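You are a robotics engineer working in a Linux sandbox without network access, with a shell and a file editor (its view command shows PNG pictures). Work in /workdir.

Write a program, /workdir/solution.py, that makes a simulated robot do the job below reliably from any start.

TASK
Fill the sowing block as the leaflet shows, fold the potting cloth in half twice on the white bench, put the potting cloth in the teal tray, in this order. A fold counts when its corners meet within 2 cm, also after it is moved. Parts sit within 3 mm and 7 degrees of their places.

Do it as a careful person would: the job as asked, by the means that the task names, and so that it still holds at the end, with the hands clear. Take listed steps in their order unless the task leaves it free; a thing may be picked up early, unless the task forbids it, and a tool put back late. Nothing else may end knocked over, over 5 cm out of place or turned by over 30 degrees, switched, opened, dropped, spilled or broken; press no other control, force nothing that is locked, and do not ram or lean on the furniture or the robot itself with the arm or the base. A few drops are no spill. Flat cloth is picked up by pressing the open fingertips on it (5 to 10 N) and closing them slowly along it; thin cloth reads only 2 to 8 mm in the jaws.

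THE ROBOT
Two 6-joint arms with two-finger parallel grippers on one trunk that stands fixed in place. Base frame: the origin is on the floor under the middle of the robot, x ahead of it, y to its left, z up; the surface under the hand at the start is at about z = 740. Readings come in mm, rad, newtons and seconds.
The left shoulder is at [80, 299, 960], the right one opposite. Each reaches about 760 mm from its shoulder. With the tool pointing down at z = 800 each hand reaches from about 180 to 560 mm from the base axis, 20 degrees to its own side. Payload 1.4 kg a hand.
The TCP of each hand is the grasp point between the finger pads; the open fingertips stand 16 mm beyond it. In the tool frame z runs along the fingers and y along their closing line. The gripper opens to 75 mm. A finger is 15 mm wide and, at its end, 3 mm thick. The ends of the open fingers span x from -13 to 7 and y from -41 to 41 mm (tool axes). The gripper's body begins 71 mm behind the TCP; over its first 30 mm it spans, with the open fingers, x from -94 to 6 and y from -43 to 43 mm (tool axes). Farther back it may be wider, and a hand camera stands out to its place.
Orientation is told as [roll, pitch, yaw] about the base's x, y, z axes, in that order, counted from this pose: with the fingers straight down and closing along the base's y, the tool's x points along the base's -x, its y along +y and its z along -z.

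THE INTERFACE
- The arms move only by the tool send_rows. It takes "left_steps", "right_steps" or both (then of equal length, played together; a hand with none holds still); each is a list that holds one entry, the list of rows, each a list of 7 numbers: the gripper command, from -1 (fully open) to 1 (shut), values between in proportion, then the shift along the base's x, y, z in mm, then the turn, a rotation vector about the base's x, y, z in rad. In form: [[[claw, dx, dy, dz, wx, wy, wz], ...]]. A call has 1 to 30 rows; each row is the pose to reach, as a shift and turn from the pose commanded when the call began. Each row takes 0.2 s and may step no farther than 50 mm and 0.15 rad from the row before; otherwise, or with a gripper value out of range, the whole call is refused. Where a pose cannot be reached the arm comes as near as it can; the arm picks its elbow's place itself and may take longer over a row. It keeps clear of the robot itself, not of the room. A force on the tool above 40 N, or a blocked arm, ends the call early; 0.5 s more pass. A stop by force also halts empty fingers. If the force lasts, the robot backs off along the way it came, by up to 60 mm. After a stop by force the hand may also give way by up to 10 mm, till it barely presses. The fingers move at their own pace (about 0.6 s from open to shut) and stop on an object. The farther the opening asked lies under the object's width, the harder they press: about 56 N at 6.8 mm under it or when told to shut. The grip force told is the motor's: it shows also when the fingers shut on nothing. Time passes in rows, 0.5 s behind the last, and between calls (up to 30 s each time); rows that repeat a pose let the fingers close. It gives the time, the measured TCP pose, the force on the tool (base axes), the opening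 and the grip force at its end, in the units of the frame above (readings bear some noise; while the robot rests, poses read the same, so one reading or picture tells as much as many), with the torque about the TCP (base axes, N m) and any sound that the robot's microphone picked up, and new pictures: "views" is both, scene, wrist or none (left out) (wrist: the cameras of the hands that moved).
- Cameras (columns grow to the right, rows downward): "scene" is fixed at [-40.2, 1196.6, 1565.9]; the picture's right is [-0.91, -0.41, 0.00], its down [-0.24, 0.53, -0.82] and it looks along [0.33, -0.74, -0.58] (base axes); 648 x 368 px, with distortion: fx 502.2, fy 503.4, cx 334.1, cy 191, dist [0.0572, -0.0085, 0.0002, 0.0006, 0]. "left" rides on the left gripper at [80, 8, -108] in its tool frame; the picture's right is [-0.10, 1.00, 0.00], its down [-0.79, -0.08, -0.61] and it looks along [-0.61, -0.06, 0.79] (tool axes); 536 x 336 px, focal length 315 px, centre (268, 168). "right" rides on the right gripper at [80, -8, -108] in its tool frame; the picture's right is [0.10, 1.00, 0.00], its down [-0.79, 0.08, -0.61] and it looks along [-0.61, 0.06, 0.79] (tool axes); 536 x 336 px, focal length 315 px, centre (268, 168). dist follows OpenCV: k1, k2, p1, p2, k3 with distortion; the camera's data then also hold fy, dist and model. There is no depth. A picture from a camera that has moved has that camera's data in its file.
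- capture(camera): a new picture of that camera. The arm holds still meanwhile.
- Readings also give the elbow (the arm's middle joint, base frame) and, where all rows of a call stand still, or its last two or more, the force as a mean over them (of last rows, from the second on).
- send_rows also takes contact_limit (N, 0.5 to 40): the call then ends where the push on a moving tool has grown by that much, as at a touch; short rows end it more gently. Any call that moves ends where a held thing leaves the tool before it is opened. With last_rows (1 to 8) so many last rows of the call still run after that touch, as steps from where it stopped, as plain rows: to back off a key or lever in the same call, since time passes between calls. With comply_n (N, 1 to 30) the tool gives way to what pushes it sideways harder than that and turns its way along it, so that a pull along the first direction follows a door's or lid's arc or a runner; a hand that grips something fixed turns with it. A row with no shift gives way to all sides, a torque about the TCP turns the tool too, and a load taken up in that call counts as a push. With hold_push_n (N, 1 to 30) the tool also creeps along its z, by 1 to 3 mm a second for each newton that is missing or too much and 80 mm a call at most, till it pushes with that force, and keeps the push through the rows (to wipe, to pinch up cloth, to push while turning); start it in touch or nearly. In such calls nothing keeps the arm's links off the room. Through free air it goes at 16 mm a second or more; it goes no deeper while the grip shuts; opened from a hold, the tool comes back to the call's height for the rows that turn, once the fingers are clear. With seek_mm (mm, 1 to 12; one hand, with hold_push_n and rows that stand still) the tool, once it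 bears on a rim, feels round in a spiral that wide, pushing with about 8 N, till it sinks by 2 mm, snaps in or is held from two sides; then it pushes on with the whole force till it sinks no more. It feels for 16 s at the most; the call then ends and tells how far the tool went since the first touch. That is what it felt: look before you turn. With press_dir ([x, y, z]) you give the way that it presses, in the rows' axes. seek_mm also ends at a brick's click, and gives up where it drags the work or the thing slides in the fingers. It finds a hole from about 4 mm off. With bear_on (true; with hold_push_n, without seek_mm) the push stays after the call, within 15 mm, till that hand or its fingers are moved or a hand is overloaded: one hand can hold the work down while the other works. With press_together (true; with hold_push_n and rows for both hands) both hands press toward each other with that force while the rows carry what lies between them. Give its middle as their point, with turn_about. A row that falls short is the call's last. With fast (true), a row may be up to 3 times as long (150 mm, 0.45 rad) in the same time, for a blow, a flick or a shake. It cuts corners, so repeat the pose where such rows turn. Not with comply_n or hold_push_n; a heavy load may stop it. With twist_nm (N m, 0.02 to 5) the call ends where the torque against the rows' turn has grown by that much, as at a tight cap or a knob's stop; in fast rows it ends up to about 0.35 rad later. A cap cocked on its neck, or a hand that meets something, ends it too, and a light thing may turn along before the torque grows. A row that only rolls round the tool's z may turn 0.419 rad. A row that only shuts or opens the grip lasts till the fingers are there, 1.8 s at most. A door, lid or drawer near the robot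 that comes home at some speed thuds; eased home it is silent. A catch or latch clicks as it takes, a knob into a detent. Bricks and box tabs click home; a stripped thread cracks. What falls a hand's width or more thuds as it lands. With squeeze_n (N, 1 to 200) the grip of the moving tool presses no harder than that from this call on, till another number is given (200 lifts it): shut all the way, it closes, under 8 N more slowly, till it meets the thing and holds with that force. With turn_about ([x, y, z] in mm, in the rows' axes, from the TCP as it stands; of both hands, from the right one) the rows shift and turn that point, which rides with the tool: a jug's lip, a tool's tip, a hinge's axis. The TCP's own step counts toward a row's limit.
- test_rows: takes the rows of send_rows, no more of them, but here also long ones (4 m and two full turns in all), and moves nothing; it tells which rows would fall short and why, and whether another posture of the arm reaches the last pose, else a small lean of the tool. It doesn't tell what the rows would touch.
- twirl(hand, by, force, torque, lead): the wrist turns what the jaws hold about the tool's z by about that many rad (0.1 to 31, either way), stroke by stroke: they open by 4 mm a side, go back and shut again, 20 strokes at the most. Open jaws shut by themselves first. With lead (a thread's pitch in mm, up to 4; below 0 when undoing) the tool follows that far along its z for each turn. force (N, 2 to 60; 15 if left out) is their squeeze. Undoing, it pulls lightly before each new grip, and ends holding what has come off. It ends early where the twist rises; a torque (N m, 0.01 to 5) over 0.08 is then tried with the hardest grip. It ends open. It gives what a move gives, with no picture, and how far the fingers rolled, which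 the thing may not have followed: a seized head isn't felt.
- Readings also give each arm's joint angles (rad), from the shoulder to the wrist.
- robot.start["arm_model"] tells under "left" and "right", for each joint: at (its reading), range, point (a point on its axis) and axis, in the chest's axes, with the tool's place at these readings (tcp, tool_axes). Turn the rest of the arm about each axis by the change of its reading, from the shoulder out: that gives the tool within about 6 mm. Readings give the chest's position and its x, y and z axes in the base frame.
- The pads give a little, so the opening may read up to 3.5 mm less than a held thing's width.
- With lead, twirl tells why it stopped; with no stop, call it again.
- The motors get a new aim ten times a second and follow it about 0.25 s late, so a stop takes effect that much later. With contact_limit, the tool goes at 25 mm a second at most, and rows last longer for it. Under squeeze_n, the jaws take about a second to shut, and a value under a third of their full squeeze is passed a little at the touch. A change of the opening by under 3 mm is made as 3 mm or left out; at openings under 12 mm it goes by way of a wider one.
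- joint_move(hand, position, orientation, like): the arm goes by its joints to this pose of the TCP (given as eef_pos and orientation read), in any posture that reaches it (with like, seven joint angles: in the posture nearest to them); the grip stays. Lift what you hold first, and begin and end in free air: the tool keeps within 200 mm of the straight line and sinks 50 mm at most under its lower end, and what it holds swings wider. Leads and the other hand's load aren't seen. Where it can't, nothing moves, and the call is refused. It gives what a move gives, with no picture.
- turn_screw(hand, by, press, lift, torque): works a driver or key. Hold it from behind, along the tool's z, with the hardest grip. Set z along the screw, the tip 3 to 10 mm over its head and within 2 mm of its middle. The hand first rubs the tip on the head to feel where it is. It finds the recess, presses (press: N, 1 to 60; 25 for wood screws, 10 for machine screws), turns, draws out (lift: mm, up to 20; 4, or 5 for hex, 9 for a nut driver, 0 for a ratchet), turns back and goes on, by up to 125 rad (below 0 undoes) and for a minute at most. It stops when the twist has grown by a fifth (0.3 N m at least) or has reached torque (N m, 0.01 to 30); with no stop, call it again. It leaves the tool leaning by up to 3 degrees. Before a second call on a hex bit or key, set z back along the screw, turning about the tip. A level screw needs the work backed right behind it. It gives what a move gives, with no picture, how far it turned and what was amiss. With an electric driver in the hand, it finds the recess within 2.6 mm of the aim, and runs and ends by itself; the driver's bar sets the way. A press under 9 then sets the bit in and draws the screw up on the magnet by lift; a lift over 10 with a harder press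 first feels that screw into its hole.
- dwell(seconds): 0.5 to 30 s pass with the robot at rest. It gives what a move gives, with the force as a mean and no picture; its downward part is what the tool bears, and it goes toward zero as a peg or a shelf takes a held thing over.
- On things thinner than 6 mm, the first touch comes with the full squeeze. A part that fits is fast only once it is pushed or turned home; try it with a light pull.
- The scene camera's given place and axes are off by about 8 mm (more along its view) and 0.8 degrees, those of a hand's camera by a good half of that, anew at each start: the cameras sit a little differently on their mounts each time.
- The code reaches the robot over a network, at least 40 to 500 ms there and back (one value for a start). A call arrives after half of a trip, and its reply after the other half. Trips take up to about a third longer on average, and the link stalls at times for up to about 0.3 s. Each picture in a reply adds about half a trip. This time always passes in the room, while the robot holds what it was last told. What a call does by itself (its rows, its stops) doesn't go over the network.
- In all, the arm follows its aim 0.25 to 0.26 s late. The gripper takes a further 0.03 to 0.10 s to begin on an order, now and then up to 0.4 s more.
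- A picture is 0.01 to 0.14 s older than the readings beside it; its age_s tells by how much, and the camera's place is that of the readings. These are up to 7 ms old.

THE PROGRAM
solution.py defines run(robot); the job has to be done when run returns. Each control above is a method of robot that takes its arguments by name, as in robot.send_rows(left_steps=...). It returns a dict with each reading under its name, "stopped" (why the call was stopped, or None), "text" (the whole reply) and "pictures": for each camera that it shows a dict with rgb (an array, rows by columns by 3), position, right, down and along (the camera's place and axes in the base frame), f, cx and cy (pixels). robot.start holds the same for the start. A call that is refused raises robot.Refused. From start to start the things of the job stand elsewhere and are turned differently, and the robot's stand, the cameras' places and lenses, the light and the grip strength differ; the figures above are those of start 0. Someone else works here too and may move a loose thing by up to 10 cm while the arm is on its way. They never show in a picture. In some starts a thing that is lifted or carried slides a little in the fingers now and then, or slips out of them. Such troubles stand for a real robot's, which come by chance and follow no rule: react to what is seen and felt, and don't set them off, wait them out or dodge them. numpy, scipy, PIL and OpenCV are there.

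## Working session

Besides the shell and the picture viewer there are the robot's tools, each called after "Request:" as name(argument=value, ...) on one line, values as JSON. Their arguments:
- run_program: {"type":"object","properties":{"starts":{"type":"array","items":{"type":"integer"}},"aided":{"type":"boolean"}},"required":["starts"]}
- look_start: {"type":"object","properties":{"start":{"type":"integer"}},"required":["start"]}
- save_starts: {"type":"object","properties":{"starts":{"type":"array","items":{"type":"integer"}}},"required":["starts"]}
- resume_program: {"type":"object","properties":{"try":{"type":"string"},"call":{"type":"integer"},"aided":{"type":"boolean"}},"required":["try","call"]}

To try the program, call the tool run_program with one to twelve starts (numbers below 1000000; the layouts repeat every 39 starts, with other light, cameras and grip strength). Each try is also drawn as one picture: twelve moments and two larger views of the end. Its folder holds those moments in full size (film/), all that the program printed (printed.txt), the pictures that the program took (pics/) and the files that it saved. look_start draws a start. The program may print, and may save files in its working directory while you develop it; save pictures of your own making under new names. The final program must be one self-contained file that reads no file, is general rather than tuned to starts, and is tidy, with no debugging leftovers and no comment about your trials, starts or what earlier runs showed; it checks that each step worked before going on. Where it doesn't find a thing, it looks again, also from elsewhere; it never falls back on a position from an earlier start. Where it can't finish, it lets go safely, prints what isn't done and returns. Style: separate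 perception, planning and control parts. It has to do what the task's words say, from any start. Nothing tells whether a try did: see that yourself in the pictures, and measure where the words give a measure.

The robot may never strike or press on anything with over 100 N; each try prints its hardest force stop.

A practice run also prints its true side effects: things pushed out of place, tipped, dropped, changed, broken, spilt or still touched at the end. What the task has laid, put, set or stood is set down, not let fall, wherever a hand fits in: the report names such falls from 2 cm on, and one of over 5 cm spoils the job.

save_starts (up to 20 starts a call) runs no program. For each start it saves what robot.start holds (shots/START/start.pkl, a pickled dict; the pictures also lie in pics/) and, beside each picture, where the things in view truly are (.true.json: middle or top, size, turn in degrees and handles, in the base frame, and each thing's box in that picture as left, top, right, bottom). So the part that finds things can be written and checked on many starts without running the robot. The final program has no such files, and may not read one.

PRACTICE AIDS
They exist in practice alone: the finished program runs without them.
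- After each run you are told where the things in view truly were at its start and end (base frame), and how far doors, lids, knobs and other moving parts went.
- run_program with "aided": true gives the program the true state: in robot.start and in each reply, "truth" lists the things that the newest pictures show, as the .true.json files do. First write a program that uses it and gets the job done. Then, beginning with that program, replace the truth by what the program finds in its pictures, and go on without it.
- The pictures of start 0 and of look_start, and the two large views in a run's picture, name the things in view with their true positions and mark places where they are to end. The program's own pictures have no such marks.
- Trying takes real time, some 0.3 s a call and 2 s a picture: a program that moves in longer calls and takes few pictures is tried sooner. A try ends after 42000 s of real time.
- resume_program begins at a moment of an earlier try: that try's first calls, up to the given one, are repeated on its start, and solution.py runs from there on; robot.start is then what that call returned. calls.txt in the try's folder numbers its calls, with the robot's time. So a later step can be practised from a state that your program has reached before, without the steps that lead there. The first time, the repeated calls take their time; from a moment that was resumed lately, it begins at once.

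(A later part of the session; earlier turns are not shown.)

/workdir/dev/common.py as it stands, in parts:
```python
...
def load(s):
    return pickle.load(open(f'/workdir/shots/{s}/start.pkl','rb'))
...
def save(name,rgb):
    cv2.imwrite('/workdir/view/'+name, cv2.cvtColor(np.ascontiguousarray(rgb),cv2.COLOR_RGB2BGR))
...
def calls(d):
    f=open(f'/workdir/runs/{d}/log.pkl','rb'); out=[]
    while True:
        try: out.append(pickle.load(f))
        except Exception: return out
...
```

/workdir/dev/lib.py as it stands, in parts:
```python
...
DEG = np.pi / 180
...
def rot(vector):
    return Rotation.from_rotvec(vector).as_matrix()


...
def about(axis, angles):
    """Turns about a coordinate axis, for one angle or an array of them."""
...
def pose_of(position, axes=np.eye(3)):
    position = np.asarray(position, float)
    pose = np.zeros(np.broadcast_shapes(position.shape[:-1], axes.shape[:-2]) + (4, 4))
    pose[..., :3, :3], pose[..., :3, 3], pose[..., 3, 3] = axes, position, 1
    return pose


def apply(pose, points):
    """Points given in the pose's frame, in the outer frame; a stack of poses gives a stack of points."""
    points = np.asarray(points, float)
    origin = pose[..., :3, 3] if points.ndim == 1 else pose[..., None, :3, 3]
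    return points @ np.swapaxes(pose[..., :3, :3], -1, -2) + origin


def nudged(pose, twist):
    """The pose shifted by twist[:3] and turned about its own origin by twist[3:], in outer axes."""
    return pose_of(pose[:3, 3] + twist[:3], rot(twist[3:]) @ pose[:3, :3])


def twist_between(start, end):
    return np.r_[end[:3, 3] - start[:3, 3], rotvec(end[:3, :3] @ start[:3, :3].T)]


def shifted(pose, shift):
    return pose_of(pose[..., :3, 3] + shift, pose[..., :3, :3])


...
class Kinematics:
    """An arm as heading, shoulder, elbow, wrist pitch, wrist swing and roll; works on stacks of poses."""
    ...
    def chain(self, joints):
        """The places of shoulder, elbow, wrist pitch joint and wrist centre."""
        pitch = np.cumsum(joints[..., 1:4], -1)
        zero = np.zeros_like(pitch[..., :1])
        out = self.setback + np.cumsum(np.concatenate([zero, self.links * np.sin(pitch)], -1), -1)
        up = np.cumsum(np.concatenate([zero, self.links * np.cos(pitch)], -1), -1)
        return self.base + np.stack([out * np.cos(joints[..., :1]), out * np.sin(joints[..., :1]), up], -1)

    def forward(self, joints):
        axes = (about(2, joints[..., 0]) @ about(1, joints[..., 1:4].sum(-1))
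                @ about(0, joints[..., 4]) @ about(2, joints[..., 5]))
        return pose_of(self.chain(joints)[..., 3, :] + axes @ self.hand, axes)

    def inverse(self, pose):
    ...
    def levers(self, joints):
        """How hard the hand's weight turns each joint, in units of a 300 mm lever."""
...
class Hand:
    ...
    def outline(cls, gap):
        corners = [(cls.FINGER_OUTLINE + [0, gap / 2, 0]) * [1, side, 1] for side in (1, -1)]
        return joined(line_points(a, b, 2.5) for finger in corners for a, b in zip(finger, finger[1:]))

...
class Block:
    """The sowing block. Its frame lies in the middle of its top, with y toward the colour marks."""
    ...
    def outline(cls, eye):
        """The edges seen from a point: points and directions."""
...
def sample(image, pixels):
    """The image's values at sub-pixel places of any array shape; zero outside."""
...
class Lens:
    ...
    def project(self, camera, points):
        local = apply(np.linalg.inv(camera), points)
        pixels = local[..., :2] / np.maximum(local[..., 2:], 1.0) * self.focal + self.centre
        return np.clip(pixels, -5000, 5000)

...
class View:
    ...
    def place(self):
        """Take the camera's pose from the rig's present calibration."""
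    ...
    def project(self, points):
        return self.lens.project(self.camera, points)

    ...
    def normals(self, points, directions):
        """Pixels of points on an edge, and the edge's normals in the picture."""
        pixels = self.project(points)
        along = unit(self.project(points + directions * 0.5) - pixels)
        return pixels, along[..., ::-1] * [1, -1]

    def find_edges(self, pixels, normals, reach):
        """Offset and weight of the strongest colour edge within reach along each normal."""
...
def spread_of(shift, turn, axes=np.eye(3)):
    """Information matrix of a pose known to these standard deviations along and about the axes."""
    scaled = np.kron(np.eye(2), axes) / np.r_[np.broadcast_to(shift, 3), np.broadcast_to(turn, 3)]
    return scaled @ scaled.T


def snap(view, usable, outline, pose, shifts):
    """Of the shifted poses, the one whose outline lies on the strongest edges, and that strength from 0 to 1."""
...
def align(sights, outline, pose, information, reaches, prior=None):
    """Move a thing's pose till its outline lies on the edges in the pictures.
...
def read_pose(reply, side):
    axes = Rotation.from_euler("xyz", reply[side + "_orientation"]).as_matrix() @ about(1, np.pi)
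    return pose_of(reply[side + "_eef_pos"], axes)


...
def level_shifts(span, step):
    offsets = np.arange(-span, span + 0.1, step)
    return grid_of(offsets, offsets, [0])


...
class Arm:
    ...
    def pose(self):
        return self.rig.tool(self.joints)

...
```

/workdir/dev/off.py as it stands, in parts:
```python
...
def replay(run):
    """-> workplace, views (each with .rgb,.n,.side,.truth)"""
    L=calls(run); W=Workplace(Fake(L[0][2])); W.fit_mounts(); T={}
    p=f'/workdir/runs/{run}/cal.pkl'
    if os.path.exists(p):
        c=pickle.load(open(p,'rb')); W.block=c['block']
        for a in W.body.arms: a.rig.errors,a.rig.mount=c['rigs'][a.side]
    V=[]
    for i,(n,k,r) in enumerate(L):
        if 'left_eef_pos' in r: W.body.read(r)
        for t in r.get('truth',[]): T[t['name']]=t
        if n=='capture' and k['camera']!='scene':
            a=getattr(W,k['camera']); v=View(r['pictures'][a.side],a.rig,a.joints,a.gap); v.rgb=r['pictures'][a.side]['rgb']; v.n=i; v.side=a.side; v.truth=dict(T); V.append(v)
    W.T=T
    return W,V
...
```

```bash
cd /workdir/dev && cat > t22.py <<'E'
from off import *
np.set_printoptions(precision=1)
D=pickle.load(open('sights.pkl','rb'))
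def tool(k,q,e):
    b=e[3:9]+k.levers(q)*np.r_[0,e[9:13],0]
    return pose_of(e[:3],rot(e[19:22]))@k.forward(q+b)@pose_of(e[13:16],rot(e[16:19]))
for s,d in sorted(D.items()):
  for side in ('left','right'):
    k=Kinematics(d['start'],side); S=[x for x in d['S'] if x[0]==side]
    sp=np.r_[[20.]*3,np.array([4]*6)*DEG,[3*DEG]*4,[1.5]*3,[.4*DEG]*3,[.0001*DEG]*3]
    def res(x):
        e=x[:22]*sp; B=nudged(d['B'],np.r_[x[22:24]*.3,0,0,0,x[24]*.3*DEG])
        return np.concatenate([w@twist_between(B,tool(k,q,e)@d['mount'][side]@seen) for _,q,seen,c,w in S]+[x])
    r=least_squares(res,np.zeros(25)); e=r.x[:22]*sp
    print(s,side[0],'base',e[:3],'off',e[3:9]/DEG,'sag',e[9:13]/DEG,'tool',e[13:16],'miss',np.linalg.norm(r.fun[:6*len(S)].reshape(-1,6),axis=1))
E
python3 t22.py
```

```text
2 l base [12.6 -1.3 -1.8] off [-0.2 -0.7 -0.8  3.3 -0.7 -0. ] sag [ 0.5  1.   1.3 -0.2] tool [ 0.8 -0.6 -0.9] miss [0.6 2.2 1.2 1.6 1.2 1.1 2.1 1. ]
2 r base [ 6.6 -0.5  1.1] off [-0.1  0.1  3.1  1.3  0.3  2.6] sag [-0.4 -1.6  1.8  1.5] tool [ 2.7  0.3 -0.6] miss [0.9 2.5 1.3 1.2 2.2 1.  0.9]
4 l base [ 17.3  -3.9 -22.8] off [ 0.5  0.  -7.   9.7  1.2 -1.2] sag [0.5 3.  0.3 0.8] tool [-2.7  0.2 -3.5] miss [ 4.9  8.9  3.9  4.1 10.5  6.9  9.8]
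4 r base [-6.6 -3.6 -0. ] off [ 0.5  0.2  0.2 -1.9  1.2  2.7] sag [-0.1 -0.1  0.2  2.1] tool [ 0.2  0.  -0.4] miss [1.9 1.2 1.7 1.3 2.4 0.9 1.2]
7 l base [ 6.5 -3.9 -0.1] off [-0.5 -0.7  0.7  1.3 -2.7 -0.4] sag [ 0.4 -0.5  1.7  0.1] tool [ 1.   0.3 -0.5] miss [1.3 1.  0.7 1.2 0.9 1.6 1.3 1.2]
7 r base [0.5 1.4 0.1] off [ 0.4  0.7  1.  -0.   1.6 -1.5] sag [-0.4 -0.3  1.2  1.7] tool [ 1.   0.3 -1.2] miss [2.1 1.7 1.9 2.  0.8 0.9 1.1]
12 l base [ 4.4 -3.3  4.5] off [0.6 0.2 1.  0.4 1.5 3.8] sag [ 0.1 -0.6  3.  -0.5] tool [ 1.4  0.1 -1.2] miss [1.1 0.7 1.  2.4 2.7 2.  1.6 1.9]
12 r base [-13.3  -0.8   0.6] off [-0.2 -0.5  0.2 -2.7 -0.3  0.2] sag [ 0.1  0.5 -0.7  2.1] tool [ 0.9  0.1 -0.6] miss [2.  1.9 2.2 1.8 0.9 1.9 0.6]
16 l base [-4.2 -6.5 -2.4] off [ 0.2 -0.3 -0.6  0.1 -1.1  2.5] sag [ 0.4 -0.4  2.4 -2.3] tool [ 0.6  0.  -1.7] miss [2.3 2.1 2.8 1.  1.7 1.4 1.4 1.4]
16 r base [22.9 -5.  -6.3] off [0.7 0.3 0.9 5.1 1.  5.1] sag [-0.3 -0.9  3.9 -3.3] tool [ 1.4  0.2 -0.9] miss [6.1 2.2 2.9 3.7 1.5 1.6 2.6]
23 l base [ 5.4 -1.4 -0.4] off [-0.3 -0.6  0.7  1.3 -1.8 -3.9] sag [ 0.5 -0.7  2.6  1.1] tool [ 0.7  0.3 -1.9] miss [1.4 1.6 1.  1.1 0.7 0.7 1.2 1. ]
23 r base [ 1.6 -0.6 -1.9] off [-0.3  0.6 -0.4  1.  -0.8 -3.7] sag [-0.3  0.2  0.9  2.7] tool [ 1.3  0.1 -1. ] miss [0.7 0.9 0.5]
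30 l base [11.2 -3.9 -1.1] off [ 0.4 -1.1  0.1  2.1  0.1  1.1] sag [ 0.7  0.6  1.8 -0.8] tool [ 1.   0.2 -1.8] miss [2.3 1.2 2.6 1.5 2.3 2.  3.4 2.9]
30 r base [ 5.5 -0.  -4.8] off [-0.4 -0.4  1.9  2.1  0.   0.3] sag [ 0.2 -2.   1.4  2.3] tool [ 0.4  0.7 -1.2] miss [2.2 2.  1.2 3.5 2.9 2.6]
36 l base [-8.9  1.1  1.5] off [ 0.7 -0.6  0.6 -2.5  1.7 -2. ] sag [ 0.4 -0.4  2.4 -1.7] tool [ 0.5  0.2 -2.1] miss [2.6 2.1 1.2 1.2 1.9 2.3 1.4 1.7]
36 r base [ 1.4 -4.5  2.2] off [-0.2  0.2  1.1  0.2 -0.2  5.2] sag [ 0.1 -0.7  1.2  0.1] tool [-0.1 -0.5 -0.3] miss [1.4 1.4 1.3 1.1 1.4 1.4 1. ]
```

```bash
cd /workdir/dev && cat > t22.py <<'E'
from off import *
np.set_printoptions(precision=1)
D=pickle.load(open('sights.pkl','rb'))
def m0(k,q,e):
    b=e[3:9]+k.levers(q)*np.r_[0,e[9:13],0]
    return shifted(k.forward(q+b),e[:3])@pose_of(e[13:16],rot(e[16:19]))
s0=np.r_[[15.]*3,np.array([1,1,1.5,3,2,3])*DEG,[1.5*DEG]*4,[1.5]*3,[.4*DEG]*3]
def m1(k,q,e):
    lev=k.levers(q); b=e[3:9]+lev*np.r_[0,e[9:13],0]
    P=pose_of(k.forward(q+b)[:3,3]+e[:3],k.forward(q+b+np.r_[0,0,0,e[19:21],0])[:3,:3])
    return P@pose_of(e[13:16],rot(e[16:19]))
s1=np.r_[[4.]*3,np.array([.7,.7,1,1,1,3])*DEG,[1.5*DEG]*4,[1.5]*3,[.4*DEG]*3,[3*DEG]*2]
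def m2(k,q,e):
    lev=k.levers(q); b=e[3:9]+lev*np.r_[0,e[9:13],0]+e[19:25]*(q-[0,.5,1,1.3,0,0])
    return shifted(k.forward(q+b),e[:3])@pose_of(e[13:16],rot(e[16:19]))
s2=np.r_[s0,[1*DEG]*6]
def m3(k,q,e):
    lev=k.levers(q); b=e[3:9]+lev*np.r_[0,e[9:13],0]
    return pose_of(e[:3],rot(e[19:22]))@k.forward(q+b)@pose_of(e[13:16],rot(e[16:19]))
s3=np.r_[s0,[2*DEG]*3]
def m4(k,q,e):
    lev=k.levers(q); b=e[3:9]+lev*np.r_[0,e[9:13],0]
    F=k.forward(q+b)
    return pose_of(F[:3,3]+e[:3],rot(e[19:22])@F[:3,:3])@pose_of(e[13:16],rot(e[16:19]))
s4=np.r_[s1[:19],[3*DEG]*3]
def m5(k,q,e):
    b=e[3:9]+k.levers(q)*np.r_[0,e[9:13],0]
    return shifted(k.forward(q+b),e[:3])@pose_of(e[13:16],rot(e[16:19]))
s5=np.r_[[3.]*3,np.array([3,4,6,6,3,3])*DEG,[4*DEG]*4,[1.5]*3,[.4*DEG]*3]
def fit(m,sp,d,side):
    k=Kinematics(d['start'],side); S=[x for x in d['S'] if x[0]==side]; n=len(sp)
    def res(x):
        e=x[:n]*sp; B=nudged(d['B'],np.r_[x[n:n+2]*.3,0,0,0,x[n+2]*.3*DEG])
        return np.concatenate([w@twist_between(B,m(k,q,e)@d['mount'][side]@seen) for _,q,seen,c,w in S]+[x])
    r=least_squares(res,np.zeros(n+3),max_nfev=8)
    return 2*r.cost+np.linalg.slogdet(r.jac.T@r.jac)[1],r.x[:n]*sp,np.linalg.norm(r.fun[:6*len(S)].reshape(-1,6),axis=1)
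if __name__=='__main__':
  tot=0
  for s,d in sorted(D.items()):
    for side in ('left','right'):
      v=np.array([fit(m,sp,d,side)[0] for m,sp in ((m0,s0),(m1,s1),(m2,s2),(m3,s3),(m4,s4),(m5,s5))]); tot=tot+v
      print(s,side[0],v)
  print(tot)
E
python3 t22.py
```

```text
2 l [103.8 117.5 119.1 114.  123.4 123. ]
2 r [92.5 87.1 98.  90.3 84.6 98. ]
4 l [507.8 593.  452.9 515.4 565.7 534.4]
4 r [87.1 86.7 94.  90.5 85.1 95.7]
7 l [ 94.4  99.3 111.6 103.5 106.1 104.3]
7 r [ 89.4  82.5 100.1  89.9  85.   94.5]
12 l [109.8 109.6 121.7 115.1 114.5 117.6]
12 r [ 89.6  93.5  98.5  85.9  93.  104.1]
16 l [118.8 117.4 136.9 116.1 113.6 127.3]
16 r [166.7 199.  160.6 161.3 194.3 193.2]
23 l [ 98.9 101.2 115.5 109.9 106.9 106.4]
23 r [60.2 56.1 65.1 66.2 59.5 63.2]
30 l [131.7 133.1 145.  119.  127.3 149.8]
30 r [111.4  99.2 122.9  95.  102.2 117.7]
36 l [119.5 126.  136.3 123.4 126.3 130.6]
36 r [ 88.7  82.5 101.4  93.4  89.2  95.8]
[2070.4 2183.7 2179.7 2088.9 2176.7 2255.6]
```

```bash
cd /workdir/dev && cat > t23.py <<'E'
from t22 import *
np.set_printoptions(precision=2)
for s,side in ((4,'left'),(16,'right'),(30,'left')):
    d=D[s]; k=Kinematics(d['start'],side)
    for sp in (s0,np.r_[s0[:13],[10]*3,[3*DEG]*3]):
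        c,e,miss=fit(m0,sp,d,side); print(s,side,round(c),e[:3],e[3:13]/DEG,e[13:16],e[16:]/DEG)
    for _,q,seen,cov,w in [x for x in d['S'] if x[0]==side]:
        T=d['B']@np.linalg.inv(d['mount'][side]@seen); F=k.forward(q)
        tw=twist_between(F,T); R=about(2,q[0])
        print('  ',q,'lev',k.levers(q)[1:5],'err(arm plane)',tw[:3]@R,tw[3:]@R/DEG,' res',twist_between(m0(k,q,e),T)/[1,1,1,DEG,DEG,DEG])
E
python3 t23.py
```

```text
4 left 508 [ 18.83  -3.66 -22.7 ] [ 0.5  -0.11 -4.35  9.38  1.22 -1.15  0.32  0.69  1.42  0.9 ] [-2.35  0.25 -3.79] [-0.11 -0.17 -0.03]
4 left 515 [ 20.3   -3.77 -26.35] [ 0.55 -0.45 -4.25  9.75  1.23 -0.57  0.39  0.49  1.04  0.37] [-2.51 -0.11 -5.82] [-0.11 -0.15 -0.56]
   [ 0.01  0.38  1.28  1.3  -0.07 -0.33] lev [1.23 0.9  0.07 0.01] err(arm plane) [-2.97 -2.25 -2.25] [-1.35  5.89  2.03]  res [-0.68  1.86  0.34 -0.07  0.02  0.51]
   [-0.32  0.32  1.47  0.9  -0.63 -0.87] lev [1.25 0.97 0.15 0.06] err(arm plane) [ -0.67   6.7  -13.55] [-1.45  5.34  1.29]  res [ 1.4   5.23 -1.04 -0.1  -0.13  0.33]
   [-0.1  -0.06  1.94  0.54 -0.31 -0.32] lev [0.99 1.04 0.24 0.03] err(arm plane) [  0.17  -0.88 -17.8 ] [-1.62  5.62  0.91]  res [-0.55  2.53 -0.64 -0.07 -0.12  0.22]
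   [0.39 0.4  1.3  0.99 0.38 0.65] lev [ 1.33  0.99  0.16 -0.04] err(arm plane) [-5.81 -8.97 -8.89] [-1.57  6.48  1.56]  res [0.09 1.4  0.75 0.03 0.02 0.45]
   [-0.37  0.76  0.54  1.54 -0.49 -0.99] lev [1.52 0.91 0.1  0.05] err(arm plane) [ -9.33  -3.41 -11.63] [-1.22  5.8   0.84]  res [-2.61 -6.42 -1.71  0.12  0.09 -0.43]
   [ 0.08  0.54  1.    1.57  0.38 -1.67] lev [ 1.3   0.85  0.01 -0.04] err(arm plane) [ 3.9  -2.81 -2.24] [-0.86  6.5   1.98]  res [ 5.49 -2.46  1.1   0.25 -0.    0.39]
   [ 0.13  0.82  0.63  1.62 -0.18  1.88] lev [1.5  0.86 0.02 0.02] err(arm plane) [-11.28 -12.    -7.73] [-1.43  6.04  0.81]  res [-2.25 -3.82  0.85 -0.05  0.2  -0.83]
16 right 167 [22.08 -3.7  -5.87] [ 0.52  0.11  0.43  5.21  0.95  4.99 -0.23 -0.09  2.39 -1.41] [ 1.28  0.22 -0.83] [-0.04  0.18  0.08]
16 right 182 [22.57 -3.47 -8.19] [ 0.53 -0.01  0.41  5.36  0.95  2.61 -0.2  -0.13  2.24 -1.66] [ 0.93  2.22 -2.3 ] [-0.04  0.19  2.46]
   [ 0.47  0.85  0.59  1.21 -0.3  -0.5 ] lev [1.67 1.01 0.17 0.03] err(arm plane) [-11.35  -4.59 -12.63] [ 1.4   7.33 -3.78]  res [-3.48  2.51 -0.59  0.22  0.08  0.42]
   [ 0.92  0.68  0.65  1.65 -0.1  -0.47] lev [1.43 0.88 0.06 0.01] err(arm plane) [-15.97 -15.89  -4.6 ] [-0.45  6.31 -4.62]  res [ 0.35  0.21 -0.74 -0.18  0.08 -0.02]
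   [ 0.99  0.33  1.18  1.28 -0.15 -0.38] lev [1.25 0.97 0.13 0.02] err(arm plane) [-18.64 -16.88  -8.24] [ 0.21  6.7  -4.66]  res [ 0.18 -0.22  1.07 -0.34 -0.23 -0.11]
   [ 0.67  0.73  0.98  0.85 -0.01 -0.02] lev [1.62 1.03 0.2  0.  ] err(arm plane) [ -9.23 -12.38 -13.67] [ 1.81  5.75 -4.02]  res [ 2.22 -0.66 -0.08  0.19 -0.14  0.28]
   [0.99 0.32 1.4  0.94 0.33 0.56] lev [ 1.28  1.    0.17 -0.03] err(arm plane) [-13.88 -15.66 -11.47] [ 1.13  4.22 -4.01]  res [ 0.25 -0.28  1.04 -0.05 -0.04  0.22]
   [1.05 0.47 0.78 1.69 0.33 1.01] lev [ 1.27  0.87  0.07 -0.04] err(arm plane) [-13.5  -17.07  -7.16] [-0.36  4.01 -4.46]  res [-0.21 -0.12  0.08 -0.21 -0.18 -0.1 ]
   [ 0.58  0.79  0.64  1.67 -0.38 -1.5 ] lev [1.47 0.85 0.02 0.04] err(arm plane) [-10.41 -16.25  -5.11] [-1.22  6.94 -4.19]  res [ 1.54 -0.32 -0.02  0.06 -0.37  0.  ]
30 left 132 [10.92 -3.57 -0.14] [ 0.4  -0.98 -0.01  1.9   0.07  1.06  0.68  0.8   1.34 -0.56] [ 0.97  0.2  -1.73] [-0.08 -0.33  0.01]
30 left 148 [11.47 -3.74 -2.13] [ 0.42 -1.09  0.01  2.14  0.07  0.57  0.7   0.62  1.24 -0.76] [ 1.05  0.64 -2.68] [-0.08 -0.33  0.52]
   [0.17 0.41 1.24 1.31 0.03 0.17] lev [ 1.26  0.91  0.07 -0.  ] err(arm plane) [-2.16 -2.97  0.98] [ 0.13  2.35 -0.58]  res [ 0.65 -0.96  1.72 -0.02  0.13  0.08]
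   [-0.28  0.96  0.51  1.66  0.01 -0.28] lev [ 1.56  0.84  0.   -0.  ] err(arm plane) [-0.04  3.41  0.62] [ 0.15  2.4  -0.54]  res [-0.05  0.11  0.17  0.09  0.01  0.13]
   [-0.75  0.73  0.77  1.57 -0.57 -1.42] lev [1.45 0.86 0.02 0.07] err(arm plane) [-2.68  5.68 -4.13] [ 0.55  3.23 -0.41]  res [-0.93  0.39 -1.7   0.14 -0.15  0.06]
   [-0.11  0.09  1.4   1.53  0.35 -1.88] lev [ 0.96  0.88  0.04 -0.04] err(arm plane) [ 2.5  -0.1  -0.13] [ 0.2   2.39 -0.56]  res [ 1.49  0.35  0.68 -0.04  0.3   0.09]
   [-0.57 -0.22  1.81  1.05 -0.29 -0.51] lev [0.83 1.02 0.18 0.03] err(arm plane) [-2.85  3.36 -6.09] [ 0.97  2.63 -0.42]  res [-0.32 -1.25 -1.34  0.3  -0.1   0.06]
   [ 0.31 -0.34  1.9   1.03  0.17  0.27] lev [ 0.74  1.03  0.19 -0.02] err(arm plane) [-3.95 -3.7  -5.09] [ 0.2   1.76 -0.58]  res [ 0.23  0.03  0.16 -0.17 -0.24 -0.06]
   [-0.27  0.21  1.28  1.56 -0.37  1.84] lev [1.05 0.87 0.03 0.04] err(arm plane) [5.05 2.94 0.  ] [-0.37  3.52 -0.33]  res [3.11 0.49 1.06 0.14 0.73 0.29]
   [0.46 0.34 1.32 1.59 0.36 1.88] lev [ 1.09  0.8  -0.04 -0.04] err(arm plane) [-1.85 -4.93  0.89] [-0.44  1.4  -0.38]  res [-0.96 -0.69  0.45  0.35 -0.39  0.17]
```

```bash
cd /workdir/dev && cat > t23.py <<'E'
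from t22 import *
np.set_printoptions(precision=1)
def gen(extra):
    def m(k,q,e):
        lev=k.levers(q); b=e[3:9]+lev*np.r_[0,e[9:13],0]; x=e[19:]; sh=np.zeros(3)
        if extra=='plane': sh=about(2,q[0])@x
        if extra=='links':
            p=np.cumsum(q[1:4]); sh=about(2,q[0])@np.array([x@np.sin(p),0,x@np.cos(p)])
        if extra=='harm': b=b+x[:6]*np.sin(q)+x[6:]*np.cos(q)
        if extra=='harm2': b=b+x[:6]*np.sin(2*q)+x[6:]*np.cos(2*q)
        if extra=='harm5': b=b+x[:6]*np.sin(4*q)+x[6:]*np.cos(4*q)
        if extra=='tanh': b=b+np.r_[0,x*np.tanh(lev[1:5]/.03),0]
        return shifted(k.forward(q+b),e[:3]+sh)@pose_of(e[13:16],rot(e[16:19]))
    return m
M={'':[], 'plane':[10.]*3,'links':[8.]*3,'harm':[DEG]*12,'harm2':[.5*DEG]*12,'harm5':[.3*DEG]*12,'tanh':[.3*DEG]*4}
print(list(M)); tot=0
for s,d in sorted(D.items()):
    for side in ('left','right'):
      v=np.array([fit(gen(n),np.r_[s0,x],d,side)[0] for n,x in M.items()]); tot=tot+v
      print(s,side[0],v)
print(tot)
L=calls('021_start4')[:30]
print([ (r['chest position'],r['chest axes'][0]) for n,k,r in L if 'chest axes' in r][::3])
E
python3 t23.py
```

```text
['', 'plane', 'links', 'harm', 'harm2', 'harm5', 'tanh']
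2 l [103.8 111.5 113.2 123.9 123.8 123.2 102.8]
2 r [ 92.5  95.5  95.4  98.9  98.3 102.1  93.2]
4 l [507.8 504.4 466.7 402.1 434.  394.3 495.7]
4 r [87.1 90.1 92.8 95.6 94.8 93.9 86.2]
7 l [ 94.4 101.3 103.2 117.5 117.4 116.6  97.7]
7 r [ 89.4  93.5  95.3 102.7 101.7 103.2  89.8]
12 l [109.8 115.2 109.8 126.7 124.5 124.8 112.4]
12 r [ 89.6  93.2  95.7 101.1 100.8 100.6  88.4]
16 l [118.8 126.4 128.9 142.9 140.2 134.9 119.8]
16 r [166.7 162.6 161.3 159.2 151.4 148.7 161.1]
23 l [ 98.9 107.  106.3 122.4 121.  122.4 100.8]
23 r [60.2 61.  61.7 65.4 63.9 62.6 59.3]
30 l [131.7 137.6 139.  149.6 148.3 143.1 131.2]
30 r [111.4 111.8 112.6 121.8 118.8 116.3 112.2]
36 l [119.5 125.2 129.  142.5 137.4 138.2 121.9]
36 r [ 88.7  90.6  93.5 106.  105.  105.   90.1]
[2070.4 2126.8 2104.4 2178.2 2181.4 2129.9 2062.5]
[([0.0, 0.2, 960.0], [1.0, -0.0004, 0.0]), ([0.0, 0.2, 960.0], [1.0, 0.0, 0.0]), ([0.0, 0.2, 960.0], [1.0, 0.0, 0.0]), ([0.0, 0.2, 960.0], [1.0, 0.0, 0.0]), ([0.0, 0.2, 960.0], [1.0, 0.0, 0.0]), ([0.0, 0.2, 960.0], [1.0, 0.0, 0.0]), ([0.0, 0.2, 960.0], [1.0, 0.0, 0.0])]
```

```bash
cd /workdir/dev && python3 - <<'E'
from common import *
for s in range(39):
    st=load(s); print(s,[(c,p['rgb'].shape[:2],round(p['f']),round(p['cx']),round(p['cy']),p.get('dist'),) for c,p in st['pictures'].items() if c!='scene']) if s in (0,2,4,16,30) or any('dist' in st['pictures'][c] for c in ('left','right')) else None
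L=calls('021_start4')[:30]
for i in (4,7,10,13,16,19,22,25):
    p=L[i][2]['pictures']['left']; print(i,{k:v for k,v in p.items() if k in('f','cx','cy','age_s','dist')}, [ (t['centre'],t['yaw']) for t in L[i][2]['truth'] if t['name']=='sowing block'])
E
```

```text
0 [('right', (336, 536), 315, 268, 168, None), ('left', (336, 536), 315, 268, 168, None)]
2 [('right', (336, 536), 315, 268, 168, None), ('left', (336, 536), 315, 268, 168, None)]
4 [('right', (336, 536), 315, 268, 168, None), ('left', (336, 536), 315, 268, 168, None)]
16 [('right', (336, 536), 315, 268, 168, None), ('left', (336, 536), 315, 268, 168, None)]
30 [('right', (336, 536), 315, 268, 168, None), ('left', (336, 536), 315, 268, 168, None)]
4 {'f': 315.3, 'cx': 268.0, 'cy': 168.0, 'age_s': 0.021} [([640.0, 317.0, 754.0], 103.0)]
7 {'f': 315.3, 'cx': 268.0, 'cy': 168.0, 'age_s': 0.027} [([640.0, 317.0, 754.0], 103.0)]
10 {'f': 315.3, 'cx': 268.0, 'cy': 168.0, 'age_s': 0.036} [([640.0, 317.0, 754.0], 103.0)]
13 {'f': 315.3, 'cx': 268.0, 'cy': 168.0, 'age_s': 0.045} [([640.0, 317.0, 754.0], 103.0)]
16 {'f': 315.3, 'cx': 268.0, 'cy': 168.0, 'age_s': 0.02} [([640.0, 317.0, 754.0], 103.0)]
19 {'f': 315.3, 'cx': 268.0, 'cy': 168.0, 'age_s': 0.031} [([640.0, 317.0, 754.0], 103.0)]
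22 {'f': 315.3, 'cx': 268.0, 'cy': 168.0, 'age_s': 0.043} [([640.0, 317.0, 754.0], 103.0)]
25 {'f': 315.3, 'cx': 268.0, 'cy': 168.0, 'age_s': 0.044} [([640.0, 317.0, 754.0], 103.0)]
```

```bash
cd /workdir/dev && cat > t24.py <<'E'
from off import *
import off
np.set_printoptions(precision=3)
for run in sys.argv[1:]:
    L=calls(run); oc=off.calls; off.calls=lambda r:L[:50]; W,V=replay(run); off.calls=oc
    for side in ('left','right'):
        data=[]
        for v in [v for v in V[:15] if v.side==side]:
            f=align([(v,v.free)],Block.outline,W.block,spread_of(25,4*DEG),(9,6,4,3,2,1.5))
            if f.support<.8: continue
            P,Dn=Block.outline(apply(np.linalg.inv(f.pose),v.camera[:3,3]))
            px,n=v.normals(apply(f.pose,P),Dn@f.pose[:3,:3].T); s=sample(v.free,px)>.99
            o,w=v.find_edges(px[s],n[s],1.5); g=w>.3
            data.append((np.linalg.inv(v.camera)@f.pose,P[s][g],(px[s]+n[s]*o[:,None])[g],n[s][g],w[g]))
        def res(x,free):
            out=[]; l=x[:4]*free
            for i,(T,P,g,n,w) in enumerate(data):
                c=apply(nudged(T,x[4+6*i:10+6*i]*[1,1,1,.01,.01,.01]),P); u=c[:,:2]/c[:,2:]
                u=u*(1+l[3]*(u**2).sum(1,keepdims=True))*315.3*(1+l[0]/100)+[267.5+l[1],167.5+l[2]]
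                out.append(((u-g)*n).sum(1)*w)
            return np.concatenate(out+[x[:4]*1e-3])
        rs=[least_squares(res,np.zeros(4+6*len(data)),args=(np.array(fr),),loss='cauchy',f_scale=.4) for fr in ([0,0,0,0],[1,0,0,0],[1,1,1,0],[1,1,1,1])]
        print(run,side,len(data),[round(r.cost,1) for r in rs],rs[1].x[:1],rs[2].x[:3],rs[3].x[:4])
E
python3 t24.py 021_start4 021_start16 021_start2 020_start30 021_start7
```

```text
021_start4 left 7 [np.float64(99.8), np.float64(99.5), np.float64(99.2), np.float64(98.6)] [-0.389] [-0.524  0.267 -1.199] [-0.783  0.157 -1.342 -0.004]
021_start4 right 7 [np.float64(109.1), np.float64(108.5), np.float64(108.1), np.float64(108.0)] [-0.667] [-0.649  1.452  0.149] [-0.719  1.389  0.155 -0.001]
021_start16 left 8 [np.float64(124.5), np.float64(124.5), np.float64(123.4), np.float64(123.4)] [-0.11] [-0.798 -0.69  -2.786] [-0.821 -0.628 -2.667 -0.001]
021_start16 right 7 [np.float64(130.4), np.float64(129.6), np.float64(128.9), np.float64(128.9)] [-0.78] [-1.336  0.335 -2.88 ] [-1.292  0.454 -2.804  0.001]
021_start2 left 8 [np.float64(102.0), np.float64(101.9), np.float64(100.3), np.float64(100.1)] [-0.162] [-0.688 -0.04  -3.126] [-0.585 -0.099 -3.19   0.002]
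021_start2 right 7 [np.float64(144.6), np.float64(142.3), np.float64(142.3), np.float64(142.2)] [-1.686] [-1.767  0.25  -0.354] [-1.936  0.348 -0.636 -0.002]
020_start30 left 8 [np.float64(133.4), np.float64(133.4), np.float64(132.6), np.float64(132.1)] [0.091] [-0.426 -0.376 -2.119] [-0.676 -0.625 -1.976 -0.003]
020_start30 right 6 [np.float64(152.0), np.float64(151.6), np.float64(151.5), np.float64(150.3)] [-0.775] [-0.918  0.428 -0.545] [-1.46  -1.867 -0.322 -0.009]
021_start7 left 8 [np.float64(111.5), np.float64(111.5), np.float64(111.0), np.float64(111.0)] [0.028] [-0.301 -0.062 -1.704] [-0.353 -0.048 -1.738 -0.001]
021_start7 right 6 [np.float64(157.7), np.float64(155.4), np.float64(154.6), np.float64(154.2)] [-1.507] [-1.675  1.944 -0.608] [-2.094  1.838 -0.926 -0.005]
```

```bash
cd /workdir/dev && cat > t23.py <<'E'
from t22 import *
np.set_printoptions(precision=1)
def feats(k,q):
    """dict name -> twist (at TCP, base axes) per unit"""
    F=k.forward(q); ch=k.chain(q); P=about(2,q[0]); p=np.cumsum(q[1:4]); out={}
    frames={'base':(np.eye(3),k.base),'L1':(P,k.base),'L2':(P@about(1,p[0]),ch[0]),'L3':(P@about(1,p[1]),ch[1]),'L4':(P@about(1,p[2]),ch[2]),'L5':(P@about(1,p[2])@about(0,q[4]),ch[3])}
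    for n,(R,o) in frames.items():
        for i,a in enumerate('xyz'):
            out[n+'t'+a]=np.r_[R[:,i],0,0,0]*10
            out[n+'r'+a]=np.r_[np.cross(R[:,i],F[:3,3]-o),R[:,i]]*2*DEG
    J=[twist_between(F,k.forward(q+np.eye(6)[i]*1e-5))/1e-5 for i in range(6)]
    for i in range(6):
        for j in range(6): out[f'q{i+1}~q{j+1}']=J[i]*q[j]*DEG
    for i in range(3):
        for j in range(3):
            out[f'p{i}~x{j}']=np.eye(6)[i]*(F[j,3]-[400,300,950][j])/20
            out[f'r{i}~x{j}']=np.eye(6)[3+i]*(F[j,3]-[400,300,950][j])/200*DEG
    return out
tot={}
for s,side in ((4,'left'),(16,'right'),(30,'left'),(30,'right'),(36,'left'),(16,'left')):
    d=D[s]; k=Kinematics(d['start'],side); S=[x for x in d['S'] if x[0]==side]
    c,e,_=fit(m0,s0,d,side)
    def res(e): return np.concatenate([w@twist_between(d['B'],m0(k,q,e)@d['mount'][side]@seen) for _,q,seen,c,w in S])
    r0=res(e); J=np.array([(res(e+np.eye(19)[i]*s0[i]*.01)-r0)/.01 for i in range(19)]).T; y=-(r0-J@(e/s0))
    Fs=[feats(k,x[1]) for x in S]; cols={}
    for n in Fs[0]:
        cols[n]=np.concatenate([w@twist_between(d['B'],nudged(m0(k,q,e),f[n]*.01)@d['mount'][side]@seen) for (_,q,seen,c,w),f in zip(S,Fs)]); cols[n]=(cols[n]-r0)/.01
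    def ev(A):
        H=A.T@A+np.eye(A.shape[1]); x=np.linalg.solve(H,A.T@y); return ((A@x-y)**2).sum()+x@x+np.linalg.slogdet(H)[1],x
    A=J; print(s,side,round(ev(A)[0]))
    for _ in range(3):
        sc=sorted((ev(np.c_[A,c])[0],n) for n,c in cols.items())[:5]; print('   ',[(n,round(v),round(ev(np.c_[A,cols[n]])[1][-1],1)) for v,n in sc]); A=np.c_[A,cols[sc[0][1]]]
E
python3 t23.py | sed 's/np.float64//g'
```

```text
4 left 508
    [('q1~q3', 253, (1.1)), ('q1~q2', 272, (-1.8)), ('L2rx', 309, (1.1)), ('q1~q4', 319, (-1.1)), ('L2rz', 325, (1.4))]
    [('q4~q5', 234, (-0.8)), ('L1ty', 235, (-0.7)), ('L2ty', 235, (-0.7)), ('L3ty', 235, (-0.7)), ('L4ty', 235, (-0.7))]
    [('q1~q6', 215, (-0.2)), ('L3rz', 218, (0.5)), ('L1rx', 220, (0.5)), ('q6~q6', 222, (0.2)), ('L3tx', 224, (-1.8))]
16 right 167
    [('q5~q1', 150, (1.3)), ('basery', 154, (-0.5)), ('r1~x1', 154, (0.8)), ('L2rx', 155, (-0.4)), ('r0~x0', 156, (0.6))]
    [('L1rx', 145, (-0.4)), ('basery', 146, (-0.4)), ('baserx', 147, (-0.4)), ('r0~x2', 147, (-0.7)), ('L4tz', 147, (-0.6))]
    [('r0~x2', 140, (-0.9)), ('L4tz', 141, (-0.7)), ('q4~q6', 143, (0.3)), ('q3~q3', 143, (-0.5)), ('q2~q3', 143, (-0.4))]
30 left 132
    [('q2~q1', 116, (-0.5)), ('baserx', 117, (0.2)), ('q3~q1', 117, (-0.5)), ('q4~q1', 123, (-0.5)), ('q2~q5', 124, (-0.4))]
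    [('r1~x0', 114, (0.8)), ('q1~q4', 116, (0.3)), ('basetx', 117, (0.3)), ('L5rz', 117, (0.3)), ('q5~q1', 117, (0.4))]
    [('q1~q4', 112, (0.4)), ('basetx', 114, (0.3)), ('L5rz', 114, (0.3)), ('L1rx', 114, (0.2)), ('r1~x0', 114, (0.4))]
30 right 111
    [('basery', 86, (-0.8)), ('L1rx', 102, (-0.5)), ('baserx', 104, (-0.5)), ('p0~x2', 104, (-0.6)), ('q3~q1', 106, (0.9))]
    [('p0~x2', 85, (-0.4)), ('q5~q5', 85, (-0.7)), ('L1tx', 85, (0.5)), ('q5~q1', 86, (-0.6)), ('L4ry', 86, (0.3))]
    [('q5~q5', 85, (-0.5)), ('basetx', 85, (0.2)), ('L4ry', 85, (0.2)), ('L1tz', 85, (-0.1)), ('basetz', 85, (-0.1))]
36 left 119
    [('basery', 117, (-0.3)), ('q5~q1', 118, (0.5)), ('L4rx', 119, (0.5)), ('L4ry', 119, (-0.6)), ('r1~x2', 120, (0.6))]
    [('L4ry', 117, (-0.5)), ('basetx', 117, (-0.3)), ('L5rz', 117, (-0.4)), ('L1tz', 117, (0.0)), ('basetz', 117, (0.0))]
    [('L4ry', 117, (-0.4)), ('basetx', 117, (-0.3)), ('L5rz', 117, (-0.4)), ('L1tz', 117, (0.1)), ('basetz', 117, (0.1))]
16 left 119
    [('basery', 108, (-0.4)), ('q5~q1', 115, (0.6)), ('q3~q1', 118, (-0.2)), ('r0~x1', 119, (-0.3)), ('q2~q1', 119, (-0.2))]
    [('basety', 109, (-0.2)), ('basetx', 109, (-0.1)), ('L1tz', 109, (-0.1)), ('basetz', 109, (-0.1)), ('L5rz', 109, (0.2))]
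    [('basety', 109, (-0.2)), ('basetx', 109, (-0.1)), ('L1tz', 109, (-0.1)), ('basetz', 109, (-0.1)), ('L5rz', 109, (0.2))]
```

```bash
cd /workdir/dev && cat > t25.py <<'E'
from t22 import *
np.set_printoptions(precision=2)
sp=np.r_[s0,[.8*DEG]*3]
for s,side in ((4,'left'),(16,'right'),(30,'left'),(2,'left')):
    d=D[s]; k=Kinematics(d['start'],side); S=[x for x in d['S'] if x[0]==side]
    c,e,_=fit(m3,sp,d,side); n=len(sp)
    def res(e,dq=0): return np.concatenate([w@twist_between(d['B'],m3(k,q+dq,e)@d['mount'][side]@seen) for _,q,seen,c,w in S])
    r0=res(e); J=np.array([(res(e+np.eye(n)[i]*sp[i]*.01)-r0)/.01 for i in range(n)]).T; y=-(r0-J@(e/sp))
    blk=np.kron(np.eye(len(S)),np.ones((6,1)))
    C=[blk*((res(e,np.eye(6)[i]*.0001)-r0)/.0001*.5*DEG)[:,None] for i in range(6)]
    def ev(A):
        H=A.T@A+np.eye(A.shape[1]); x=np.linalg.solve(H,A.T@y); return ((A@x-y)**2).sum()+x@x+np.linalg.slogdet(H)[1],x
    print(s,side,round(ev(J)[0]),[round(ev(np.c_[J,c])[0]) for c in C])
    print('  1+',[round(ev(np.c_[J,C[0],c])[0]) for c in C[1:]])
    v,x=ev(np.c_[J,np.concatenate(C,1)]); print(round(v),(x[:n]*sp)[:3],(x[:n]*sp)[3:13]/DEG); 
    if s==4: print(np.c_[x[n:].reshape(6,-1).T*.5,[x[1] for x in S]])
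E
python3 t25.py | sed 's/np.float64//g'
```

```text
4 left 511 [187, 511, 472, 426, 461, 398]
  1+ [200, 181, 159, 194, 197]
182 [10.09  6.05 -9.85] [-0.02  0.36 -1.22  7.47  1.27 -2.04 -0.07 -0.8   0.14 -0.06]
[[ 0.36  0.04 -0.23 -0.04  0.1  -0.07  0.01  0.38  1.28  1.3  -0.07 -0.33]
 [ 0.61  0.27 -0.19 -0.   -0.01  0.32 -0.32  0.32  1.47  0.9  -0.63 -0.87]
 [ 0.2   0.06  0.25 -0.1  -0.2   0.08 -0.1  -0.06  1.94  0.54 -0.31 -0.32]
 [ 0.33  0.03 -0.06 -0.07 -0.02 -0.06  0.39  0.4   1.3   0.99  0.38  0.65]
 [-0.7  -0.15  0.33  0.44 -0.09 -0.18 -0.37  0.76  0.54  1.54 -0.49 -0.99]
 [ 0.03  0.16 -0.52 -0.49  0.05 -0.27  0.08  0.54  1.    1.57  0.38 -1.67]
 [-0.84 -0.31  0.28  0.47  0.25  0.13  0.13  0.82  0.63  1.62 -0.18  1.88]]
16 right 159 [140, 169, 161, 152, 150, 172]
  1+ [152, 146, 138, 146, 146]
162 [16.3  -1.91 -2.61] [-0.08  0.04  0.1   5.12  1.    4.44  0.13  0.16  0.46  0.  ]
30 left 115 [134, 129, 130, 127, 128, 131]
  1+ [148, 149, 146, 144, 146]
180 [13.4   0.74  3.58] [ 0.33 -0.37  0.72  0.98  0.19  0.88  0.36  0.93  0.25 -0.11]
2 left 109 [131, 127, 122, 117, 123, 124]
  1+ [147, 143, 137, 141, 142]
178 [ 9.49 -2.02  2.1 ] [-0.07 -0.14  0.3   2.7  -0.78 -0.06  0.01  0.42  0.35 -0.11]
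```

```bash
cd /workdir/dev && cat > t26.py <<'E'
from t22 import *
import off
run=sys.argv[1]; s=int(run.split('start')[1]); d=D[s]
L=calls(run)[:int(sys.argv[2])]; off.calls=lambda r:L; W,V=replay(run)
sp=np.r_[[15.]*3,np.array([1,1,1,8,2,3])*DEG,[.5*DEG]*4,[1.]*3,[.2*DEG]*3]
c,e,_=fit(m0,sp,d,'left'); W.left.rig.errors=e; k=W.left.kinematics; rows=[]
Q={i:k.inverse(read_pose(r,'left')) for i,(n,a,r) in enumerate(L) if 'left_eef_pos' in r}
for v in V:
    if v.side!='left': continue
    v.place()
    if sample(v.free,v.project(apply(d['B'],Block.HOLES))).sum()<6: continue
    g=snap(v,v.free,Block.outline,d['B'],level_shifts(16,1))[0]
    f=align([(v,v.free)],Block.outline,g,spread_of(25,4*DEG),(6,4,3,2,1.5))
    if f.support<.8 or f.count<300: continue
    T=d['B']@np.linalg.inv(f.pose)@v.tool; tw=twist_between(k.forward(v.joints),T); R=about(2,v.joints[0])
    prev=[Q[i] for i in sorted(Q) if i<v.n and np.abs(Q[i]-v.joints).max()>.02][-1]
    rows.append(np.r_[v.n,v.joints,tw[:3]@R,tw[3:]@R/DEG,np.sign(v.joints-prev)])
rows=np.array(rows); np.save('/tmp/rows.npy',rows); print(len(rows))
np.set_printoptions(precision=2,linewidth=200)
print(rows[:45])
E
python3 t26.py 021_start4 500
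```

```text
46
[[  7.    -0.32   0.32   1.47   0.9   -0.63  -0.87  -0.69   6.71 -13.54  -1.45   5.34   1.29  -1.    -1.     1.    -1.    -1.    -1.  ]
 [ 10.    -0.1   -0.06   1.94   0.54  -0.31  -0.32   0.17  -0.87 -17.8   -1.62   5.62   0.91   1.    -1.     1.    -1.     1.     1.  ]
 [ 13.     0.39   0.4    1.3    0.99   0.38   0.65  -5.81  -8.98  -8.89  -1.57   6.48   1.56   1.     1.    -1.     1.     1.     1.  ]
 [ 16.     0.13   0.92   0.57   1.46   0.03   0.13 -16.03 -13.17  -3.69  -1.24   6.6    0.62  -1.     1.    -1.     1.    -1.    -1.  ]
 [ 19.    -0.37   0.76   0.54   1.54  -0.49  -0.99  -9.33  -3.41 -11.62  -1.22   5.81   0.84  -1.    -1.    -1.     1.    -1.    -1.  ]
 [ 22.     0.08   0.54   1.     1.57   0.38  -1.67   3.89  -2.8   -2.24  -0.86   6.5    1.98   1.    -1.     1.     1.     1.    -1.  ]
 [ 25.     0.13   0.82   0.63   1.62  -0.18   1.88 -11.26 -11.99  -7.71  -1.43   6.04   0.81   1.     1.    -1.     1.    -1.     1.  ]
 [ 54.     0.87   0.28   1.23   1.7    0.19   1.93 -14.33 -15.96  -1.17  -1.43   5.9    2.33   1.     1.    -1.     1.    -1.     1.  ]
 [ 60.    -0.36  -0.52   1.76   1.53   0.12   0.32  -5.05   1.42  -7.98  -1.1    5.76   1.68   1.    -1.     1.    -1.     1.    -1.  ]
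 [ 88.     0.82  -0.59   2.02   1.21   0.25   0.41 -14.22 -18.96 -11.14  -1.65   6.23   1.49   1.    -1.     1.    -1.     1.    -1.  ]
 [ 91.     0.63  -0.37   2.28   0.68   0.15   0.23  -9.16 -16.32 -12.86  -1.88   6.06   1.59  -1.     1.     1.    -1.    -1.    -1.  ]
 [119.     1.12   0.02   1.56   1.72   0.56   1.87 -18.06 -18.91   1.35  -1.39   6.33   2.38   1.     1.    -1.     1.     1.     1.  ]
 [122.     0.81  -0.14   2.04   1.35   0.37   1.87 -13.24 -17.21  -0.17  -1.16   5.88   2.55  -1.    -1.     1.    -1.    -1.     1.  ]
 [130.     0.07  -0.14   2.06   0.79  -0.01   0.02  -3.89  -2.86  -9.2   -1.71   5.78   1.41  -1.     1.    -1.    -1.    -1.     1.  ]
 [143.     0.48  -0.02   1.96   0.81   0.04   0.12  -7.92 -13.85  -7.3   -1.62   6.03   1.79   1.     1.    -1.     1.     1.     1.  ]
 [157.    -0.11   0.75   0.87   1.33  -0.02   0.02  -8.08  -2.88  -3.24  -1.17   6.19   1.43  -1.     1.    -1.     1.    -1.    -1.  ]
 [168.    -0.1    0.8    0.79   1.37  -0.01   0.03 -10.04  -3.62  -3.33  -1.18   6.31   1.36  -1.    -1.    -1.     1.    -1.    -1.  ]
 [198.     0.41   0.18   1.67   1.1   -0.03  -0.12  -6.48 -13.13  -1.8   -1.44   5.75   2.08   1.     1.    -1.     1.    -1.    -1.  ]
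 [214.    -0.21   0.57   1.     1.46  -0.36  -1.23  -2.64   2.55  -5.81  -1.31   5.54   1.85   1.    -1.     1.     1.    -1.    -1.  ]
 [217.     0.01   0.82   0.63   1.65   0.19  -1.73  -8.76  -9.54  -3.87  -0.95   6.59   0.86   1.     1.    -1.     1.     1.    -1.  ]
 [220.     0.16   0.47   1.22   0.9    0.09   0.13  -3.48  -4.64 -12.28  -1.57   6.28   1.3    1.    -1.     1.    -1.    -1.     1.  ]
 [223.     0.28   0.72   0.74   1.66   0.19   1.68  -8.42  -9.88  -4.77  -1.3    6.     1.5    1.     1.    -1.     1.     1.     1.  ]
 [226.     0.73   0.08   1.47   1.67   0.19   1.79 -11.62 -16.41  -1.52  -1.36   5.76   2.3    1.    -1.     1.     1.    -1.     1.  ]
 [232.    -0.49  -0.45   1.96   1.23  -0.42  -0.76  -4.49   5.25 -10.88  -1.37   5.35   1.37  -1.     1.     1.    -1.    -1.    -1.  ]
 [238.     0.16   0.66   0.67   1.62   0.03   0.15 -10.5   -9.59  -2.64  -1.15   6.35   1.36   1.     1.    -1.     1.     1.     1.  ]
 [258.     0.96  -0.37   1.88   1.47   0.55   1.26 -18.04 -19.11  -4.43  -1.49   6.5    1.89   1.    -1.     1.     1.     1.    -1.  ]
 [264.    -0.96  -0.23   1.77   1.66  -0.58  -1.68  -9.23  12.54  -4.18  -0.78   5.32   1.9    1.    -1.     1.    -1.    -1.    -1.  ]
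 [267.    -0.09  -0.29   2.23   0.66  -0.24  -0.37  -1.53  -1.4  -12.8   -1.59   5.52   1.24   1.    -1.     1.    -1.     1.     1.  ]
 [273.     0.67   0.71   0.63   1.61   0.33   0.98 -13.37 -11.45  -4.36  -1.53   6.57   2.1   -1.     1.    -1.     1.    -1.    -1.  ]
 [297.    -0.84   0.82   0.6    1.48  -0.53  -1.12  -9.99  17.8  -12.19  -0.88   5.84   1.67  -1.     1.    -1.    -1.    -1.    -1.  ]
 [307.    -0.     0.07   1.88   0.81   0.    -0.    -2.9   -2.27  -8.35  -1.45   5.69   1.94  -1.     1.    -1.    -1.    -1.     1.  ]
 [311.    -0.13   0.25   1.97   0.47  -0.02   0.03  -2.47   2.4   -9.8   -1.46   5.8    1.55   1.     1.     1.    -1.    -1.     1.  ]
 [320.     0.02   0.82   0.71   1.16  -0.02   0.03 -11.95  -9.71 -10.84  -1.45   6.61   0.39   1.     1.    -1.     1.     1.     1.  ]
 [323.    -0.17   0.22   1.33   1.22   0.07   0.16  -3.91   3.04  -7.95  -1.19   6.01   1.86  -1.    -1.     1.     1.     1.     1.  ]
 [326.    -0.23   0.6    0.98   1.18  -0.44  -0.84  -2.21   5.06 -11.07  -1.31   5.7    1.76  -1.     1.    -1.    -1.    -1.    -1.  ]
 [329.     0.01   0.82   0.64   1.65   0.18  -1.73  -8.65  -8.7   -3.59  -1.05   6.61   0.82   1.     1.    -1.     1.     1.    -1.  ]
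 [332.     0.28   0.73   0.74   1.66   0.2    1.68  -8.43 -10.03  -4.79  -1.27   5.94   1.45   1.    -1.     1.     1.     1.     1.  ]
 [347.    -0.66  -0.05   1.59   1.65  -0.38  -1.72  -6.36  10.72  -3.35  -0.91   5.04   1.98  -1.     1.    -1.     1.    -1.    -1.  ]
 [404.    -1.08  -0.22   1.96   1.15  -0.5   -1.01 -14.35  14.54  -8.74  -1.08   5.69   1.55  -1.    -1.     1.    -1.    -1.     1.  ]
 [416.    -0.     0.79   0.76   1.13  -0.01   0.02 -10.44  -7.41 -10.74  -1.56   6.55   0.63  -1.     1.    -1.    -1.    -1.    -1.  ]
 [419.     0.36   0.3    1.22   1.25   0.     0.    -6.68 -10.18  -6.53  -1.48   6.06   1.78   1.    -1.     1.     1.     1.    -1.  ]
 [425.     0.01   0.81   0.65   1.65   0.18  -1.74  -8.1   -7.91  -3.82  -1.03   6.63   0.91   1.     1.    -1.     1.     1.    -1.  ]
 [428.     0.15   0.58   0.88   1.64  -0.18   1.9   -4.54  -5.23  -7.56  -1.56   5.55   1.9    1.    -1.     1.    -1.    -1.     1.  ]
 [437.    -0.27  -0.7    2.05   1.45  -0.46  -0.9   -3.74   0.66 -10.45  -1.54   5.03   1.58  -1.    -1.     1.    -1.    -1.    -1.  ]
 [461.     0.81  -0.59   2.03   1.18   0.25   0.4  -15.32 -18.87 -10.62  -1.67   6.21   1.55   1.    -1.     1.    -1.     1.     1.  ]]
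```

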